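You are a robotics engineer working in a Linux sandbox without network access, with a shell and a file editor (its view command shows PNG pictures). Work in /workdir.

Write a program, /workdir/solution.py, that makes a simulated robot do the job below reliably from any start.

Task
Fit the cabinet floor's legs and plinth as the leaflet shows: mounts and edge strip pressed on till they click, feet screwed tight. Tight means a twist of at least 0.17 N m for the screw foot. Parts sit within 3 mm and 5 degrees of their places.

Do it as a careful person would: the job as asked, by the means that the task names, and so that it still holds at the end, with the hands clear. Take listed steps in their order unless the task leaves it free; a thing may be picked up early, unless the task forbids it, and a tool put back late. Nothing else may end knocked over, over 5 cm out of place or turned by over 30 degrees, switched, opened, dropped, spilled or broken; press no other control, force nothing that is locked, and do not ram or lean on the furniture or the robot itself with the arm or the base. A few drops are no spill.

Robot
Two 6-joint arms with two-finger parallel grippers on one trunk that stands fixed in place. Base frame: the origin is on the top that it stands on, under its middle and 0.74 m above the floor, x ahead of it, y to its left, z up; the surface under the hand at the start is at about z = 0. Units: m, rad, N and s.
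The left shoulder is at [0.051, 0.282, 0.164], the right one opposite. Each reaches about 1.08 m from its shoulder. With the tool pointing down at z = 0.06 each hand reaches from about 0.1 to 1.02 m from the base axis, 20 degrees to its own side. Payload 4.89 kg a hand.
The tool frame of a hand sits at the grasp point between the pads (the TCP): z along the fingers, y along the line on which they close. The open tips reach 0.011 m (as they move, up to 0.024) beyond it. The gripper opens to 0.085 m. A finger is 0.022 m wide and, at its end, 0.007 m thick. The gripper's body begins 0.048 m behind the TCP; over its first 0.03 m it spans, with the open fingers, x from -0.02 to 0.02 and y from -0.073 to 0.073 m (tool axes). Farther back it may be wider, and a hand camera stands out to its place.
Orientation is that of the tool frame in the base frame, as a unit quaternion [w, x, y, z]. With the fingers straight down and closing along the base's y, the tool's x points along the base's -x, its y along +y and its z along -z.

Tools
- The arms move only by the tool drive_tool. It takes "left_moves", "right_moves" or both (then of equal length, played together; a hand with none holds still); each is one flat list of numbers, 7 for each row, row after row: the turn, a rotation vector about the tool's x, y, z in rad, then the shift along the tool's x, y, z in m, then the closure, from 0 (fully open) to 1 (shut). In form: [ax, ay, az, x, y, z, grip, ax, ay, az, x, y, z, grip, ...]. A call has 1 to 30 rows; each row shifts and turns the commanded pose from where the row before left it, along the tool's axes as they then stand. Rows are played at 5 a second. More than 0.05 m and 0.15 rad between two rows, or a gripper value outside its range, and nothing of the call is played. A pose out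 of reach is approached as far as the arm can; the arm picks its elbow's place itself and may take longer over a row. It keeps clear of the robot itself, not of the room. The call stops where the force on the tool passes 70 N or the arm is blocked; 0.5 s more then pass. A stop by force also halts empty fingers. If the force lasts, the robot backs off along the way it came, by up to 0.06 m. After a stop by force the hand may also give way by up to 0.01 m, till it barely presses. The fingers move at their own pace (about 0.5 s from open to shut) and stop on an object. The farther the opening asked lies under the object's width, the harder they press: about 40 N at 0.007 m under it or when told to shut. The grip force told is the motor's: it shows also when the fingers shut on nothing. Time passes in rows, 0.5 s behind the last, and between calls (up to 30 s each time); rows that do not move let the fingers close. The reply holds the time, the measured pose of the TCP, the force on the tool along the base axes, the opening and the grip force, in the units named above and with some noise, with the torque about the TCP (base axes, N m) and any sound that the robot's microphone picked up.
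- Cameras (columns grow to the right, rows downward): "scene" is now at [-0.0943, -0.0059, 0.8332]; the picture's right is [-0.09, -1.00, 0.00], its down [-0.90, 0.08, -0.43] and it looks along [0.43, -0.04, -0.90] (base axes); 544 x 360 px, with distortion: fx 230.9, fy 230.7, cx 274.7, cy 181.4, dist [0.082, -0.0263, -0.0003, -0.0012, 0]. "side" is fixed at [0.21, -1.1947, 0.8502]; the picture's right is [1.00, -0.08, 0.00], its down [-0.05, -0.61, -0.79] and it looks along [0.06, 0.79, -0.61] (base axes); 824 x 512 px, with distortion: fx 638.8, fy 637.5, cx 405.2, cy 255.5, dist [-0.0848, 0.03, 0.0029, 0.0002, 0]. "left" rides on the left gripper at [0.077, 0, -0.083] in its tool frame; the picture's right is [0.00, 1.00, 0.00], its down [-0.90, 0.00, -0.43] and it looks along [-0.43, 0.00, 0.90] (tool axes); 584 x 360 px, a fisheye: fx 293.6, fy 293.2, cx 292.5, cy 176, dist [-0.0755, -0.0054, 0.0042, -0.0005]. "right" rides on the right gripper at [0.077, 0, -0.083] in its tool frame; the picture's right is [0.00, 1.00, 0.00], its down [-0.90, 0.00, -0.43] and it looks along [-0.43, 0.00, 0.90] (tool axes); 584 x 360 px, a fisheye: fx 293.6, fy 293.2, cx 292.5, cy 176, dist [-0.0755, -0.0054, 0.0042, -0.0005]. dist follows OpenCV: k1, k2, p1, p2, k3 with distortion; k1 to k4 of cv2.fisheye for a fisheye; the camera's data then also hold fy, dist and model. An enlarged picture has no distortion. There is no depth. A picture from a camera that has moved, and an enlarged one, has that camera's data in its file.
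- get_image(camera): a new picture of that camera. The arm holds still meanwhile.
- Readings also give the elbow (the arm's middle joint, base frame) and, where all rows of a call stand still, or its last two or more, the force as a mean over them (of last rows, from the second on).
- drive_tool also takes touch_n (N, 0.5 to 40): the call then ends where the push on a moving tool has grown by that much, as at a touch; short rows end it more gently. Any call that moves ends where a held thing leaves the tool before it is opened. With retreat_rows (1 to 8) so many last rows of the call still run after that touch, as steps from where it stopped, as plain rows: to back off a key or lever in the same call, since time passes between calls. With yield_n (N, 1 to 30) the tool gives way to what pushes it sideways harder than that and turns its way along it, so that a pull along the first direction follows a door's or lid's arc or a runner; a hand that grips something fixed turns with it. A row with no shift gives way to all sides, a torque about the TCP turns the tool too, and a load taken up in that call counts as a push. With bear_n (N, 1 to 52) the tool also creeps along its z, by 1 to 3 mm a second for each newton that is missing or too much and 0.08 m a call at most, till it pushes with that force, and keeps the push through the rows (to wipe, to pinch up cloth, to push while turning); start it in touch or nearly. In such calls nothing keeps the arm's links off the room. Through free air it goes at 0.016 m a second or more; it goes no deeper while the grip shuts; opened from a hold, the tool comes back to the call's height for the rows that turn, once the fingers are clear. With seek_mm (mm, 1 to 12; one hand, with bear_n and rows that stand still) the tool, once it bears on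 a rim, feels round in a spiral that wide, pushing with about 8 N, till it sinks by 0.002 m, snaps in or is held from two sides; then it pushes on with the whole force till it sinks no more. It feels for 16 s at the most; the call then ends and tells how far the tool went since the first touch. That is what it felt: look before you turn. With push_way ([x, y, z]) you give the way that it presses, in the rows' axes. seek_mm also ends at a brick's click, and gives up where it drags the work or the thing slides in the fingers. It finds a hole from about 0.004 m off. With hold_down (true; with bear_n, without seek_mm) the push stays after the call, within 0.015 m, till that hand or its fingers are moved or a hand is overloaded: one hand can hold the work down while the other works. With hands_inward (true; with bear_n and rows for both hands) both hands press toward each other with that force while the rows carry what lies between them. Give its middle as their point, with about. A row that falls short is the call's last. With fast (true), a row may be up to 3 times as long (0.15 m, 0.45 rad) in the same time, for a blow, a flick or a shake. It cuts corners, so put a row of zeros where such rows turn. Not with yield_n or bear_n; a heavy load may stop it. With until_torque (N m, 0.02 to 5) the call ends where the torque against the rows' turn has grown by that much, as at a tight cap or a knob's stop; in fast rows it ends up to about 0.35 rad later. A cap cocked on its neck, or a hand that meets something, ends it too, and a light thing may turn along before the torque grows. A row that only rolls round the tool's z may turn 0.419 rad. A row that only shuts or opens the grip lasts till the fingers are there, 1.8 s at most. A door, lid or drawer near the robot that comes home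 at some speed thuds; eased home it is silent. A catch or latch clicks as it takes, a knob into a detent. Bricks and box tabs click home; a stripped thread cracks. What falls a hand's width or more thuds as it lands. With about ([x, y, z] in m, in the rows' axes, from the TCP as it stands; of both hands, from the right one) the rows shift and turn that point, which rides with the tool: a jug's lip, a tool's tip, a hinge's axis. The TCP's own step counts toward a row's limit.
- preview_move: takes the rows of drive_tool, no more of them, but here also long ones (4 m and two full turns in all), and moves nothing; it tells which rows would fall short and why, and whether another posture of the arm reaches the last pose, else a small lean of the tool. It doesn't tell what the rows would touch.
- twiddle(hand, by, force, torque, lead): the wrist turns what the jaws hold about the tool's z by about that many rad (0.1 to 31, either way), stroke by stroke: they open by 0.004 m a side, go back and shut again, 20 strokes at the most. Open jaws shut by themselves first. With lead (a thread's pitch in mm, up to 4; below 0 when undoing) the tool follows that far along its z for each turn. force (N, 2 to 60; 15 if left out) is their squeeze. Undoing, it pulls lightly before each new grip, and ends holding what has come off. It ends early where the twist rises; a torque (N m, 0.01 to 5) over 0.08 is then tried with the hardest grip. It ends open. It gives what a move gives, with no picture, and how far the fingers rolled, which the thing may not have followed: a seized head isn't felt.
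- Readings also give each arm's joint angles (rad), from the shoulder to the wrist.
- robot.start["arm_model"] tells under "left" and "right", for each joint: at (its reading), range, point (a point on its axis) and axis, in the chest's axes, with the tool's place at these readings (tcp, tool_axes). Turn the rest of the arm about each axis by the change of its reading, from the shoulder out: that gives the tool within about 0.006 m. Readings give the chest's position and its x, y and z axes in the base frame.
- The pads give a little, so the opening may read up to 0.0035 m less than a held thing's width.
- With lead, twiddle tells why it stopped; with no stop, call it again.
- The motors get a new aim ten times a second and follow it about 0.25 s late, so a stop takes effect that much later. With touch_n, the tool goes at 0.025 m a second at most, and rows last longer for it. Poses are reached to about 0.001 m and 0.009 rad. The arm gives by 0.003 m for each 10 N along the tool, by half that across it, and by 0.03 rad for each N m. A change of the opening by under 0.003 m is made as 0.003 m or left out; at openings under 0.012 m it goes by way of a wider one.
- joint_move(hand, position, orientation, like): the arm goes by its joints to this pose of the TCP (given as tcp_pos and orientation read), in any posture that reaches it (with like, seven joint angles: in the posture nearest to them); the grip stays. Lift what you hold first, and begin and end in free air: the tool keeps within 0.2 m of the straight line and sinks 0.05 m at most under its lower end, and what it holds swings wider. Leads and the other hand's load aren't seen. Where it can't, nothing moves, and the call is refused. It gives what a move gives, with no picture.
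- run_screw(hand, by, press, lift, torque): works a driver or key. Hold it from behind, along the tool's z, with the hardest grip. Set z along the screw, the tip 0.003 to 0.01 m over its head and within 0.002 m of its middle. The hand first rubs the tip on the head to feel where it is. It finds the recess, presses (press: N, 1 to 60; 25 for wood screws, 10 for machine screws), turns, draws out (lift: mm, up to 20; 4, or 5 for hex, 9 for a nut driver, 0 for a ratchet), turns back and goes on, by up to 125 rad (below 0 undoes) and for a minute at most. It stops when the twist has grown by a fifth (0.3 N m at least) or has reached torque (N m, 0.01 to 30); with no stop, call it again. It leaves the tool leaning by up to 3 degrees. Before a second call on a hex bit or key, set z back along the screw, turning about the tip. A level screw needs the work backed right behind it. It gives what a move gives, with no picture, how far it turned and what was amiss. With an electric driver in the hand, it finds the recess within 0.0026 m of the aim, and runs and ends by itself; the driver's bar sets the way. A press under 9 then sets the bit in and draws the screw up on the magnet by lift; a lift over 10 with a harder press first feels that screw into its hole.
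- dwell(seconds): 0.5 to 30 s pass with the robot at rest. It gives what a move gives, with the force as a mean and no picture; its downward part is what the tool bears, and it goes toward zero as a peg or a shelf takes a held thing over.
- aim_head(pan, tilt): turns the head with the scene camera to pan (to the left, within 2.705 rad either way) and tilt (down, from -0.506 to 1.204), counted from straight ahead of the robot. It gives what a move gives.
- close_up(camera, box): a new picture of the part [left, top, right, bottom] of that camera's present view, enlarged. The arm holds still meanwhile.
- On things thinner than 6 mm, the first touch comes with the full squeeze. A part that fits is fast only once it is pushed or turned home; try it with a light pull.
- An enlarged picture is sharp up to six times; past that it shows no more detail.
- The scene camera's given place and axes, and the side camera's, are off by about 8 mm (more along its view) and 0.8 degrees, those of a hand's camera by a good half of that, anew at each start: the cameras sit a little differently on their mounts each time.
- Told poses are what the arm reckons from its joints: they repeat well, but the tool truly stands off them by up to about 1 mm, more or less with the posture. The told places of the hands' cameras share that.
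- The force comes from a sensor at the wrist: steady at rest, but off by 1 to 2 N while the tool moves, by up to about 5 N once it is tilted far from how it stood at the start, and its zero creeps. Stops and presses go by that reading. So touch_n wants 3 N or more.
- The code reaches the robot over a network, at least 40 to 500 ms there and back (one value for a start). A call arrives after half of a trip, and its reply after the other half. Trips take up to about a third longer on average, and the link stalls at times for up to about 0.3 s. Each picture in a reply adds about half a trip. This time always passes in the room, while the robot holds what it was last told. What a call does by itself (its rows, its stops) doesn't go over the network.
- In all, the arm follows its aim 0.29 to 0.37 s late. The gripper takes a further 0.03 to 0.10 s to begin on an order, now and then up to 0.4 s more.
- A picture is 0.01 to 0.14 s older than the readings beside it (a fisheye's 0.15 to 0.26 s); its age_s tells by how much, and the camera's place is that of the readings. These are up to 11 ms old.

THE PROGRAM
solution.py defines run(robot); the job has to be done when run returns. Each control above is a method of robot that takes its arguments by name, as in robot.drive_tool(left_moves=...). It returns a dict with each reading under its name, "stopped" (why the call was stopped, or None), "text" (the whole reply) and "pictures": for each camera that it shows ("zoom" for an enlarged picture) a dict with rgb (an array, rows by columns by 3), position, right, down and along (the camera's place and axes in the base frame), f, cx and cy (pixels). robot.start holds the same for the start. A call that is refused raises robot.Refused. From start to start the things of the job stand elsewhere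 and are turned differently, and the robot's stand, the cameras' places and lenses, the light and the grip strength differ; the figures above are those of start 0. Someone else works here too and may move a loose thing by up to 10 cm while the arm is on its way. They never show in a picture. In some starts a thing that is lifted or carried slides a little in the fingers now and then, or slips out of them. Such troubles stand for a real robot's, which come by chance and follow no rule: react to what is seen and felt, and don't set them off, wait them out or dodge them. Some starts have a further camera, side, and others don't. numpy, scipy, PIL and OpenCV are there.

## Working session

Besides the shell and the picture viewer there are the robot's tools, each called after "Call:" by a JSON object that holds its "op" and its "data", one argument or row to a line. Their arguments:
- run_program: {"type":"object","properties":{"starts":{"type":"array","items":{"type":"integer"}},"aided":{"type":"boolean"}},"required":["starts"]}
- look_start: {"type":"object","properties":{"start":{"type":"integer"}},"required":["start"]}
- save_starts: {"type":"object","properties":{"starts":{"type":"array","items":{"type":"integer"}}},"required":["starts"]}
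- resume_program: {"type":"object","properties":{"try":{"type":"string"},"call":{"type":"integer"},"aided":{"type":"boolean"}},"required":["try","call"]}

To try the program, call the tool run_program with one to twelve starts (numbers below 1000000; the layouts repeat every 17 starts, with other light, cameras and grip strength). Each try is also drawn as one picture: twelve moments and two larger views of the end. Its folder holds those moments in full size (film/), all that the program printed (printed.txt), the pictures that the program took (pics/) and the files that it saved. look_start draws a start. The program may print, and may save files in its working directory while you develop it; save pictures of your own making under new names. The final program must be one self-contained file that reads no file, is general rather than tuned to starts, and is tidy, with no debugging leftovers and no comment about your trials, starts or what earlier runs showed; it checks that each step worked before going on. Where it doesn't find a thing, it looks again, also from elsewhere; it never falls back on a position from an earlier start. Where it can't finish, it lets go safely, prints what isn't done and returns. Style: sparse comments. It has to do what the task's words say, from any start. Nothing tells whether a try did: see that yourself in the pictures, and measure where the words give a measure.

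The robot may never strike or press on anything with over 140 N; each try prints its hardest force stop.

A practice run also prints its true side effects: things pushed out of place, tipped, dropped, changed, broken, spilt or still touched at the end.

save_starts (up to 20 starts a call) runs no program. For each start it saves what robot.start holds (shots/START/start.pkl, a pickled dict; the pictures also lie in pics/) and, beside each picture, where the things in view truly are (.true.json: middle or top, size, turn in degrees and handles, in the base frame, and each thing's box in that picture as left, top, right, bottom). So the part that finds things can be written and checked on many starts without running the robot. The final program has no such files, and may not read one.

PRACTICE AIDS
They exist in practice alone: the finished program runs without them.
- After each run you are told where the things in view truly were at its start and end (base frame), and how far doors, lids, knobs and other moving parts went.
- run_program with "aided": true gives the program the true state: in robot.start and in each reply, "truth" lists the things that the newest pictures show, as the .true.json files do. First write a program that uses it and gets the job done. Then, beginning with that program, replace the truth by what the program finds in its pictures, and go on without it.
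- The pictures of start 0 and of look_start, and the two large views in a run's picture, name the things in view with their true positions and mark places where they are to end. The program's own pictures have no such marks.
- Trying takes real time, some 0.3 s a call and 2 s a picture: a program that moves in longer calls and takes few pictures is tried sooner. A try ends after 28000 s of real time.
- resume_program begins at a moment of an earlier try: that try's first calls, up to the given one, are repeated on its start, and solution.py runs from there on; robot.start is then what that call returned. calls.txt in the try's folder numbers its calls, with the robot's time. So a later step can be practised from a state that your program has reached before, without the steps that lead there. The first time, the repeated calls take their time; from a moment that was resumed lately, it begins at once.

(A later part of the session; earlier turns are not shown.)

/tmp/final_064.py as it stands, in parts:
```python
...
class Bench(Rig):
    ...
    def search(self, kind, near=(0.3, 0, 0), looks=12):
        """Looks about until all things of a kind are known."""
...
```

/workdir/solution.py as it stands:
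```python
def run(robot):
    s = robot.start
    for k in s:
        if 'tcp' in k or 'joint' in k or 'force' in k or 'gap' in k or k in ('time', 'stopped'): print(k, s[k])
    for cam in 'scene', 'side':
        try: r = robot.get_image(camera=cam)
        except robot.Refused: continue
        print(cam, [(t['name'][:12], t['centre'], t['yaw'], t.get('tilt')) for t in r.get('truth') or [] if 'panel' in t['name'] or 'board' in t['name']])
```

Call:
{"op": "resume_program", "data": {
  "try": "065_start202",
  "call": 462,
  "aided": true
}}

```text
start 202: the program ran to its end; ended at 921 s after 2 calls; force stops 0; side effects: pl plinth is still touched; picture: runs/066_start202/film.png
truly, at the start (base frame, m): cabinet floor panel middle [0.332, 0.142, 0.012], turned 0.0 degrees; plinth clip middle [0.304, 0.627, 0.015], turned 137.0 degrees; plinth clip middle [0.485, -0.154, 0.015], turned 96.0 degrees; plinth board middle [0.34, 0.36, 0.047], turned 0.0 degrees; leg mount middle [0.255, 0.44, 0.044], turned -90.0 degrees; screw foot middle [0.187, 0.542, 0.028], turned 108.0 degrees; leg mount middle [0.3, -0.067, 0.02], turned 60.0 degrees; screw foot middle [0.345, -0.324, 0.028], turned -7.0 degrees; leg mount middle [0.146, 0.313, 0.02], turned -143.0 degrees; screw foot middle [0.468, 0.492, 0.028], turned 6.0 degrees; leg mount middle [0.194, -0.211, 0.02], turned 11.0 degrees; screw foot middle [0.401, -0.053, 0.028], turned -8.0 degrees; plinth edge strip middle [0.157, -0.148, 0.008], turned 81.0 degrees; taped screw carton middle [0.71, -0.4, 0.03], turned -98.0 degrees; leaflet middle [0.632, 0.131, 0.133], turned -82.0 degrees
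truly, at the end (base frame, m): cabinet floor panel middle [0.332, 0.142, 0.012], turned 0.0 degrees; plinth clip middle [0.227, 0.077, 0.041], turned 0.0 degrees; plinth clip middle [0.438, 0.077, 0.041], turned -1.0 degrees; plinth board middle [0.344, 0.36, 0.127], turned -1.0 degrees; leg mount middle [0.438, 0.091, 0.041], turned 179.0 degrees; screw foot middle [0.228, 0.09, 0.083], turned 93.0 degrees; leg mount middle [0.437, 0.195, 0.041], turned 179.0 degrees; screw foot middle [0.227, 0.194, 0.083], turned 56.0 degrees; leg mount middle [0.228, 0.09, 0.041], turned -1.0 degrees; screw foot middle [0.437, 0.195, 0.083], turned -31.0 degrees; leg mount middle [0.227, 0.194, 0.041], turned 0.0 degrees; screw foot middle [0.438, 0.091, 0.083], turned 13.0 degrees; plinth edge strip middle [0.157, -0.148, 0.008], turned 81.0 degrees; leaflet middle [0.632, 0.131, 0.133], turned -82.0 degrees
stopped None
time 921.1
left_tcp_pos [0.416, 0.5008, 0.4696]
left_force [0.3, -0.3, -0.2]
left_mean force [0.18, -0.44, -0.34]
left_finger_gap 0.0611
left_grip_force 0.1
left_joint angles [-0.599, -0.3, 0.0, 1.501, 1.199, 1.571, 1.6]
right_tcp_pos [0.3407, 0.3595, 0.1636]
right_force [3.3, 1.4, -2.9]
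right_mean force [2.77, 1.09, -3.2]
right_finger_gap 0.0122
right_grip_force 30.1
right_joint angles [1.063, 0.864, 0.0, 0.798, 1.679, 1.571, -2.07]
right joints allow a turn about the tool's z of [5.061, -0.873]
scene [('cabinet floo', [0.332, 0.142, 0.012], 0.0, 0), ('plinth board', [0.344, 0.36, 0.127], -1.0, 17)]
side [('cabinet floo', [0.332, 0.142, 0.012], 0.0, 0), ('plinth board', [0.344, 0.36, 0.127], -1.0, 17)]
```

Call:
{"op": "resume_program", "data": {
  "try": "065_start202",
  "call": 463,
  "aided": true
}}

```text
start 202: the program ran to its end; ended at 925 s after 2 calls; force stops 0; side effects: pl plinth is still touched; picture: runs/067_start202/film.png
truly, at the start (base frame, m): cabinet floor panel middle [0.332, 0.142, 0.012], turned 0.0 degrees; plinth clip middle [0.304, 0.627, 0.015], turned 137.0 degrees; plinth clip middle [0.485, -0.154, 0.015], turned 96.0 degrees; plinth board middle [0.34, 0.36, 0.047], turned 0.0 degrees; leg mount middle [0.255, 0.44, 0.044], turned -90.0 degrees; screw foot middle [0.187, 0.542, 0.028], turned 108.0 degrees; leg mount middle [0.3, -0.067, 0.02], turned 60.0 degrees; screw foot middle [0.345, -0.324, 0.028], turned -7.0 degrees; leg mount middle [0.146, 0.313, 0.02], turned -143.0 degrees; screw foot middle [0.468, 0.492, 0.028], turned 6.0 degrees; leg mount middle [0.194, -0.211, 0.02], turned 11.0 degrees; screw foot middle [0.401, -0.053, 0.028], turned -8.0 degrees; plinth edge strip middle [0.157, -0.148, 0.008], turned 81.0 degrees; taped screw carton middle [0.71, -0.4, 0.03], turned -98.0 degrees; leaflet middle [0.632, 0.131, 0.133], turned -82.0 degrees
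truly, at the end (base frame, m): cabinet floor panel middle [0.332, 0.142, 0.012], turned 0.0 degrees; plinth clip middle [0.227, 0.077, 0.041], turned 0.0 degrees; plinth clip middle [0.438, 0.077, 0.041], turned -1.0 degrees; plinth board middle [0.343, 0.36, 0.127], turned -1.0 degrees; leg mount middle [0.438, 0.091, 0.041], turned 179.0 degrees; screw foot middle [0.228, 0.09, 0.083], turned 93.0 degrees; leg mount middle [0.437, 0.195, 0.041], turned 179.0 degrees; screw foot middle [0.227, 0.194, 0.083], turned 56.0 degrees; leg mount middle [0.228, 0.09, 0.041], turned -1.0 degrees; screw foot middle [0.437, 0.195, 0.083], turned -31.0 degrees; leg mount middle [0.227, 0.194, 0.041], turned 0.0 degrees; screw foot middle [0.438, 0.091, 0.083], turned 13.0 degrees; plinth edge strip middle [0.157, -0.148, 0.008], turned 81.0 degrees; leaflet middle [0.632, 0.131, 0.133], turned -82.0 degrees
stopped None
time 924.4
left_tcp_pos [0.1801, 0.2426, 0.4414]
left_force [0.0, 0.5, 0.3]
left_mean force [0.58, 0.15, -0.66]
left_finger_gap 0.0611
left_grip_force 0.1
left_joint angles [0.302, -0.698, 0.0, 1.751, 1.052, 1.571, 1.602]
right_tcp_pos [0.3406, 0.3595, 0.164]
right_force [1.4, 0.6, -2.1]
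right_mean force [1.41, 0.67, -2.2]
right_finger_gap 0.0122
right_grip_force 30.1
right_joint angles [1.059, 0.871, 0.0, 0.782, 1.66, 1.559, -2.077]
left joints allow a turn about the tool's z of [4.538, -1.396]
scene [('cabinet floo', [0.332, 0.142, 0.012], 0.0, 0), ('plinth board', [0.343, 0.36, 0.127], -1.0, 16)]
side [('cabinet floo', [0.332, 0.142, 0.012], 0.0, 0), ('plinth board', [0.343, 0.36, 0.127], -1.0, 16)]
```

```bash
cd /workdir && cp /tmp/final_064.py solution.py && cat > exp/m6.py <<'E'
import glob,re,numpy as np
n=0
for d in sorted(glob.glob('runs/04[19]_*')+glob.glob('runs/05[0-9]_*')+glob.glob('runs/06[23]_*')):
    try: L=open(d+'/log.txt').read().splitlines()
    except OSError: continue
    n+=1; last=None; mv=''; out=[]; first=False; lv=False
    for l in L:
        if 'next_move' in l: mv=l.split('next_move')[1][:22]; first=True
        if 'low_side' in l: last=None
        m=re.search(r'#(\d+) follow_panel True .* at \(([^)]*)\) (\S+)',l)
        if m:
            p=np.array(eval(m[2])); a=float(m[3])
            if last is not None and (np.linalg.norm(p-last[0])>6 or abs((a-last[1]+180)%360-180)>3): out.append('#%s panel %dmm %.0f° after%s'%(m[1],np.linalg.norm(p-last[0]),(a-last[1]+180)%360-180,mv))
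            last=p,a
        m=re.search(r'#(\d+) check_hold .* tilt ([\d.]+)/(\d+)',l)
        if m and first and ('board' in mv or 'strip' in mv):
            first=False
            if 4<int(m[3])<60: out.append('#%s held tilt %s%s'%(m[1],m[3],mv))
    if out: print(d[5:],'L%d'%(int(d.split('start')[1])%17),' | '.join(out))
print(n)
E
python exp/m6.py
```

```text
041_start44 L10 #506 held tilt 7 left strip (357.3,-37
041_start45 L11 #485 held tilt 6 left strip (180.2,180
041_start46 L12 #474 held tilt 6 right strip (326.5,-5
041_start47 L13 #502 held tilt 7 right strip (339.7,-2
041_start48 L14 #469 held tilt 13 right strip (254.6,-3
041_start49 L15 #497 held tilt 6 left strip (155.7,-14 | #537 held tilt 6 left strip (504.4,-32
041_start50 L16 #475 held tilt 6 left strip (500.9,520
041_start51 L0 #468 held tilt 6 right strip (272.1,-2
041_start53 L2 #484 held tilt 7 right strip (351.5,-7
041_start54 L3 #548 held tilt 6 left strip (340.0,-35
041_start55 L4 #742 held tilt 7 left strip (319.0,-35
049_start76 L8 #460 held tilt 6 right strip (338.8,-2
049_start78 L10 #476 held tilt 7 right strip (356.9,-3
049_start79 L11 #501 held tilt 6 left strip (500.5,519
049_start80 L12 #462 held tilt 7 right strip (325.7,-5
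049_start81 L13 #488 held tilt 6 right strip (340.3,-2
049_start82 L14 #485 held tilt 12 left strip (255.3,-31
049_start83 L15 #498 held tilt 5 left strip (156.4,-14
049_start84 L16 #500 held tilt 6 right strip (179.5,19
049_start85 L0 #478 held tilt 6 right strip (271.9,-2
049_start86 L1 #525 held tilt 7 left strip (488.4,-26
050_start87 L2 #497 held tilt 7 right strip (351.8,-7 | #611 held tilt 9 left strip (361.5,-36
050_start88 L3 #503 held tilt 7 left strip (339.7,-35
050_start89 L4 #585 held tilt 6 left strip (319.7,-35
050_start90 L5 #517 held tilt 6 left strip (260.9,-14
050_start91 L6 #524 held tilt 7 left strip (289.7,-31
050_start92 L7 #509 held tilt 6 left strip (340.2,-36
050_start94 L9 #615 held tilt 6 left strip (340.4,-21
050_start96 L11 #491 held tilt 5 left strip (180.1,180
050_start97 L12 #523 held tilt 6 right strip (326.5,-5
050_start98 L13 #550 held tilt 7 left strip (339.8,-25
051_start100 L15 #481 held tilt 6 left strip (155.7,-14
051_start101 L16 #495 held tilt 6 left strip (500.7,520
051_start102 L0 #485 held tilt 7 right strip (271.9,-2
051_start104 L2 #487 held tilt 6 right strip (351.9,-6
051_start105 L3 #483 held tilt 7 right strip (339.0,-3
051_start106 L4 #487 held tilt 6 left strip (320.4,-35
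051_start107 L5 #471 held tilt 6 left strip (259.9,-14
051_start87 L2 #519 held tilt 6 right strip (352.0,-7
051_start89 L4 #468 held tilt 6 left strip (319.9,-35
051_start95 L10 #482 held tilt 6 right strip (357.0,-3
051_start99 L14 #495 held tilt 47 left strip (264.7,-32 | #512 panel 44mm 20° after left strip (264.7,-32
053_start95 L10 #499 held tilt 6 right strip (500.8,-5
055_start95 L10 #489 held tilt 6 right strip (357.0,-3
056_start108 L6 #476 held tilt 6 left strip (289.8,-31
056_start109 L7 #515 held tilt 6 left strip (339.8,-36
056_start110 L8 #460 held tilt 7 right strip (339.6,-2
056_start111 L9 #524 held tilt 6 left strip (340.2,-20
056_start112 L10 #512 held tilt 7 left strip (357.5,-37
056_start113 L11 #526 held tilt 6 right strip (180.7,18
056_start114 L12 #464 held tilt 6 right strip (326.7,-5
056_start115 L13 #513 held tilt 6 left strip (250.8,-28
056_start116 L14 #481 held tilt 12 left strip (254.7,-31
056_start117 L15 #491 held tilt 7 left strip (157.6,-14
056_start118 L16 #496 held tilt 7 left strip (228.8,-17
057_start119 L0 #463 held tilt 6 right strip (271.7,-2
057_start120 L1 #532 held tilt 6 left strip (488.3,-26
057_start121 L2 #483 held tilt 8 right strip (352.1,-6
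057_start122 L3 #460 held tilt 7 right strip (340.1,-3
057_start123 L4 #486 held tilt 6 left strip (320.1,-35
057_start124 L5 #466 held tilt 7 left strip (260.9,-14
057_start125 L6 #511 held tilt 6 left strip (289.8,-31
057_start126 L7 #536 held tilt 48 left strip (339.4,-37
057_start127 L8 #471 held tilt 6 right strip (340.2,-2
057_start128 L9 #544 held tilt 7 right strip (340.1,-2
057_start129 L10 #531 held tilt 6 right strip (357.4,-3
057_start130 L11 #512 held tilt 7 right strip (499.2,-2
058_start103 L1 #550 held tilt 7 left strip (488.4,-26
058_start126 L7 #516 held tilt 6 left strip (339.5,-36
058_start132 L13 #469 held tilt 7 left strip (339.6,-26
058_start133 L14 #489 held tilt 12 left strip (255.0,-31
058_start134 L15 #504 held tilt 7 left strip (156.3,-14
058_start135 L16 #475 held tilt 6 left strip (480.0,540
058_start138 L2 #510 held tilt 6 right strip (352.2,-6
058_start140 L4 #510 held tilt 6 right strip (319.8,-3
058_start142 L6 #493 held tilt 6 left strip (289.8,-30
058_start145 L9 #549 held tilt 6 right strip (340.1,-2
058_start147 L11 #467 held tilt 6 left strip (179.9,179
059_start131 L12 #505 held tilt 7 left strip (326.2,-57
062_start160 L7 #652 held tilt 7 left strip (339.9,-36
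062_start162 L9 #663 held tilt 7 right strip (340.2,-2
062_start164 L11 #606 held tilt 6 right strip (178.3,17
062_start165 L12 #565 held tilt 8 right strip (325.0,-5
062_start166 L13 #635 held tilt 7 left strip (340.4,-25
062_start167 L14 #643 held tilt 10 left strip (257.1,-32
062_start168 L15 #597 held tilt 6 left strip (154.1,-14
062_start170 L0 #557 held tilt 6 right strip (272.1,-2
062_start171 L1 #646 held tilt 6 left strip (489.3,-26 | #731 held tilt 7 left strip (500.7,216
109
```

```bash
cd /workdir && cmp solution.py /tmp/final_064.py && wc -l solution.py src/*.py && cat src/k_carry.py
```

```text
  2414 solution.py
    89 src/a_geom.py
    77 src/b_solid.py
   190 src/c_arm.py
    98 src/d_kit.py
   111 src/e_view.py
   110 src/f_fit.py
   320 src/g_find.py
   268 src/h_robot.py
   147 src/i_survey.py
   227 src/j_plan.py
   209 src/k_carry.py
   568 src/l_job.py
  4828 total


# ---------------------------------------------------------------- picking up and setting down

SQUEEZE = 0.008
SMALL_HOLD = np.array([0.01, 0.025, 0.025, 0.0015, 0.0015, 0.0005])
LONG_HOLD = np.array([0.01, 0.03, 0.04, 0.001, 0.002, 0.0005])
WIDER = np.array([1, 3, 3, 2, 2, 1])


class Carrier(Planner):
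    def __init__(self, robot):
        super().__init__(robot)
        self.lost = []

    def lose(self, thing, where):
        self.things.remove(thing)
        self.lost.append((thing.kind, where * (1, 1, 0)))
        self.views = []

    def inspect(self, thing, view):
        """Checks a resting thing against a new picture and corrects its pose."""
        known = [t for t in self.things if t is not thing]
        seen = alone = refine(thing, [view], self.top, known)
        if thing.views:
            seen = refine(thing, [view] + thing.views[:4], self.top, known)
        if seen is alone or seen.score < SURE - 0.07 or seen.backing < max(0.5, alone.backing - 0.12):
            seen = alone
        slid = thing.kind in LONG and find_ends([Thing(thing.kind, seen.T)], [view], self.blockers([thing])) > 0.012
        if (seen is not alone or seen.score > SURE) and not slid:
            thing.T, thing.views = seen.T, seen.views
        elif not self.review(thing, [view]):
            raise Setback(f"a {thing.kind.name} is not where it was")

    def review(self, thing, views):
        """Works out afresh how a thing lies, from close above and from the side; tells whether it is still there."""
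        kind, known = thing.kind, [t for t in self.things if t is not thing]
        back, across = -LOOK_TURNS @ CAMERA[:3, 2], heading(yaw_of(thing.T) + math.pi / 2)
        if kind in LONG:
            looks = [(0.16, back[:, 2] > 0.9), (0.28, back @ across > 0.45), (0.28, back @ across < -0.45)]
        else:
            looks = [(0.17 + kind.radius, back[:, 2] > 0)] * 2
        for distance, chosen in looks[len(views):]:
            views += filter(None, [self.look(thing.centre(), distance, None, views, [thing], LOOK_TURNS[chosen])])
        seen = max(identify(kind, views, self.top, known, thing.T, True), refine(thing, views, self.top, known),
                   key=lambda t: t.score)
        seen, thing.doubted = prop_up(seen, views, self.top, known) if kind in LONG else seen, False
        if seen.score < SURE - 0.1:
            self.lose(thing, thing.centre())
        else:
            thing.T, thing.views = seen.T, seen.views
        return thing in self.things

    def fits(self, hand, T, but):
        return hand.clearance(hand.solve(T), self.solids(hand, but), hand_balls(hand.gap))[0] > -0.0005

    def take(self, move):
        """Picks a thing up; False if it lies otherwise than the move was planned for."""
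        hand, thing = move.hand, move.thing
        planned = thing.T @ move.grasp
        stand_off = planned @ shift(z=-STAND_OFF), [planned, moved(planned, Z * LIFT)]
        hand.opening, hand.aim = move.opening, planned
        self.go(hand, *stand_off)
        self.inspect(thing, hand.picture())
        T = thing.T @ move.grasp
        dist, angle = apart(planned, T)
        if dist > 0.012 or angle > 0.2 or not self.fits(hand, T, [thing]):
            hand.aim = None
            return False
        self.go(hand, *stand_off)
        self.views, thing.views = [], []
        self.close_on(hand, thing, T, move.width)
        hand.load, hand.origin, hand.aim, hand.exit = thing, thing.T, move.target @ move.grasp, moved(T, Z * LIFT)
        hand.leave()
        return True

    def close_on(self, hand, thing, T, width):
        """Moves in from a stand-off and grips."""
        hand.exit, opening = hand.T, hand.opening
        hand.move(T @ shift(z=-0.05))
        if hand.feel(T, 6) and apart(hand.T, T)[0] > 0.002:
            raise Setback(f"the fingers met something on the way to a {thing.kind.name}")
        hand.zero()
        hand.grip(width - SQUEEZE)
        if abs(hand.gap - width) > 0.0027:
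            hand.grip(opening)
            raise Setback(f"a {thing.kind.name} was not gripped well")
        hand.hold = inv(hand.T) @ thing.T

    def reach(self, thing, family, poses):
        """Brings a hand above the handiest of some tool poses at a thing; returns the hand and that pose."""
        costs = [self.holds(hand, thing, family, poses, family.cost, LIFT, 0).max(0) for hand in self.hands]
        if not np.isfinite(costs).any():
            raise NoWay(f"there is no room to push on the {thing.kind.name}")
        n, k = np.unravel_index(np.argmin(costs), np.shape(costs))
        hand, T = self.hands[n], poses[0] @ family.T[k]
        hand.opening = family.width
        self.go(hand, moved(T, LIFT * Z), [P @ family.T[k] for P in poses])
        hand.exit = hand.T
        hand.move(moved(T, 0.025 * Z))
        hand.zero()
        return hand, T

    def watch(self, hand, unlike=()):
        """The hands that see a held thing, once the other one has gone to see it from the side: if possible not
        from where other views were taken, nor from beyond a strip's end, whose face would be taken for its edge."""
        other, thing = hand.other, hand.load
        postures = hand.solve([hand.T, hand.exit, hand.T @ shift(z=-STAND_OFF), moved(hand.T, Z * -0.04)])
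        solids = self.solids(other) + [s for q in postures if not np.isnan(q[0]) for s in hand.occupied(q)]
        screens = self.solids(other, [thing]) + hand.shape(False)
        pts = apply(thing.T, np.vstack(thing.kind.corners))
        pts, options = pts[::1 + len(pts) // 20], []
        for extra in 0, 0.08, 0.16:
            q, back = self.vantages(other, thing.centre(), 0.21 + 0.7 * thing.kind.radius + extra, solids, lowest=0.3)
            cameras = other.links(q)[0] @ CAMERA
            places = cameras[:, :3, 3]
            unseen = hidden(np.tile(pts, (len(q), 1)), np.repeat(places, len(pts), 0), screens)
            ahead = (pts - places[:, None]) @ cameras[:, :3, :3]
            cost = 6 * (unseen.reshape(-1, len(pts)) | (ahead[..., 1] > 0.15 * ahead[..., 2])).mean(1)
            cost += sum(np.linalg.norm(places - view.T[:3, 3], axis=1) < 0.08 for view in unlike)
            cost += 2 * (thing.kind is STRIP) * (np.abs(apply(inv(thing.T), places)[:, 0]) > 0.15)
            options += zip(cost - 3 * np.abs(back @ hand.T[:3, 1]) + 0.1 * other.effort(q) + 8 * extra, q)
        return [hand] + [other] * any(self.drive(other, q) for _, q in sorted(options, key=lambda o: o[0])[:3])

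    def check_hold(self, hand, views):
        """Measures how the thing sits between the fingers; a big turn or slide is believed only if it shows clearly."""
        thing, T = hand.load, hand.T
        if hand.dropped():
            raise Setback(f"a {thing.kind.name} slipped out")
        spread, turn = (LONG_HOLD, 0.05) if thing.kind.radius > 0.1 else (SMALL_HOLD, 0.2)
        axes, down = frame(T[:3, 1], thing.T[:3, 2] + 0.01 * T[:3, 2]), T[:3, :3].T @ -Z * (1, 0, 1)
        slips = [(angle, drop, 0.1 + 0.15 * bool(angle) + 14 * abs(drop))
                 for angle in (0, turn, -turn) for drop in (0, 0.006, -0.006, 0.012)]
        blockers, best = self.blockers([thing]), (0.25, thing.T)
        for angle, drop, doubt in [(0, 0, 0)] + slips:
            trial = Thing(thing.kind, T @ pose(rot(Y * angle), drop * down) @ hand.hold)
            score = support(fit([trial], views, blockers, spread * (WIDER if doubt else 1), 0.005, axes))
            best = max(best, (score - doubt, trial.T), key=lambda b: b[0])
            if doubt and best[0] > 0.6:
                break
        thing.T = best[1]
        if thing.kind in LONG and len(views) > 1 and best[0] > 0.45:
            find_ends([thing], views, blockers)
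        if thing.kind is STRIP and abs(thing.T[2, 2]) > 0.9:
            thing.T = open_side(thing.T, views[:1])
        hand.hold = inv(T) @ thing.T
        return best[0]

    def hand_over(self, move):
        giver, taker, thing = move.hand, move.sequel.hand, move.thing
        self.go(giver, move.target @ move.grasp)
        giver.exit = giver.T
        for _ in range(2):
            self.check_hold(giver, [hand.picture() for hand in self.watch(giver)])
        taker.opening = move.sequel.opening
        self.go(taker, thing.T @ move.sequel.grasp @ shift(z=-STAND_OFF))
        self.check_hold(giver, [giver.picture(), taker.picture()])
        self.close_on(taker, thing, thing.T @ move.sequel.grasp, move.sequel.width)
        taker.load, taker.origin, taker.exit = thing, self.homes.get(thing.kind, giver.origin), None
        self.let_go(giver)

    def let_go(self, hand):
        hand.grip(hand.opening + SQUEEZE + 0.01, 2)
        hand.load, hand.aim, hand.exit = None, None, hand.T @ shift(z=-STAND_OFF)
        hand.leave()

    def set_down(self, hand, target):
        thing, T = hand.load, target @ inv(hand.hold)
        self.go(hand, moved(T, Z * LIFT), [T])
        self.check_hold(hand, [hand.picture()])
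        T = target @ inv(hand.hold)
        if not self.fits(hand, T, []):
            T = moved(hand.T, Z * -LIFT)
        hand.exit = hand.T
        hand.move(moved(T, Z * 0.03))
        hand.zero()
        hand.feel(moved(T, Z * -0.006), 4, 0.003)
        hand.relax()
        self.let_go(hand)
        thing.T = moved(target, (thing.centre() - apply(target, thing.kind.middle)) * (1, 1, 0))
        self.inspect(thing, self.note(hand.picture()))

    def recover(self):
        """Brings the hands back into free air, empty."""
        for hand in self.hands:
            if hand.aim is not None:
                hand.failures, hand.aim = hand.failures + [hand.aim], None
                for thing in self.things:
                    thing.doubted |= gaps(thing.solids(), hand.T[None, :3, 3] * (1, 1, 0), most=0.2)[0] < 0.13
            if hand.load and hand.dropped():
                self.lose(hand.load, hand.T[:3, 3])
                hand.load = None
            if not hand.load and hand.gap > hand.opening + 0.0015:
                hand.grip(hand.gap + 0.008, 2)
            if hand.exit is not None:
                hand.relax()
                hand.leave()
        for hand in self.hands:
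            if hand.load:
                self.set_down(hand, self.refuge(hand))

    def refuge(self, hand):
        """A pose on the bench in which the hand can leave what it holds; failing that, the one it came from."""
        kind = hand.load.kind
        poses = self.free_poses(hand.load, kind.rests[:5]) + [hand.origin]
        T = np.array(poses) @ inv(hand.hold)
        cost = awkwardness(T) + self.tightness(hand, T, LIFT, self.solids(hand), hand.gap + 0.008)
        cost[-1] = -1 if kind is BOARD else min(cost[-1], 99)
        return poses[cost.argmin()]
```

```bash
cd /workdir; ls; ls exp tools
```

```text
exp
pics
runs
shots
solution.py
src
start0
tools
v
exp:
E.npy
an2.py
an3.py
b1.py
b2.py
b3.py
b4.py
base0.py
blocks.pkl
brief.py
c1.py
c2.py
c3.py
c4.py
c5.py
c6.py
cal1.py
clips.pkl
clips0.pkl
clips1.pkl
clipsA.pkl
col.py
dbg.py
drop.py
drop2.py
drop3.py
e1.py
e2.py
e3.py
e4.py
e5.py
e6.py
e7.py
e8.py
e9.py
e_board.py
e_latch.py
e_lock.py
e_pop.py
e_slide.py
e_snap.py
ecc.py
eyes.pkl
force.py
h0.out
h0.py
h1.py
h2.py
h3.pkl
h3.py
h4.py
h5.py
holds_036_start12.pkl
holds_036_start14.pkl
holds_036_start15.pkl
holds_036_start16.pkl
holds_036_start18.pkl
holds_036_start2.pkl
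holds_036_start27.pkl
holds_036_start28.pkl
holds_036_start3.pkl
holds_036_start7.pkl
holds_036_start9.pkl
inj.py
k1.py
k2.py
k3.py
k4.py
m1.py
m2.py
m3.py
m4.py
m5.py
m6.pkl
m6.py
m7.pkl
meas.py
o1.py
o2.py
o3.py
o4.py
p1.py
p2.py
p3.py
p4.py
p5.py
pix.pkl
q1.py
q2.py
q3.py
q4.py
q5.py
q6.py
r1.py
r10.py
r11.py
r12.py
r13.py
r2.py
r3.py
r4.py
r5.py
r6.py
r7.py
r8.py
r9.py
resume.txt
s1.py
s10.py
s11.py
s12.py
s13.py
s14.py
s15.py
s16.py
s17.py
s2.py
s3.py
s5.py
s6.py
s7.py
s8.py
s9.py
smoke.py
sol_037.py
sol_038.py
surveys.pkl
t1.py
t2.py
t3.py
t4.py
t5.py
t6.py
t7.py
t8.py
t9.py
w1.py
w2.py
w3.py
w4.py
w5.py
x1.py
x2.py

tools:
build.py
data.py
dev.py
ed.py
lay.py
lf.sh
lg.sh
lx.sh
mock.py
mock0.py
mont.py
past.py
replay.py
runs.py
show.py
```

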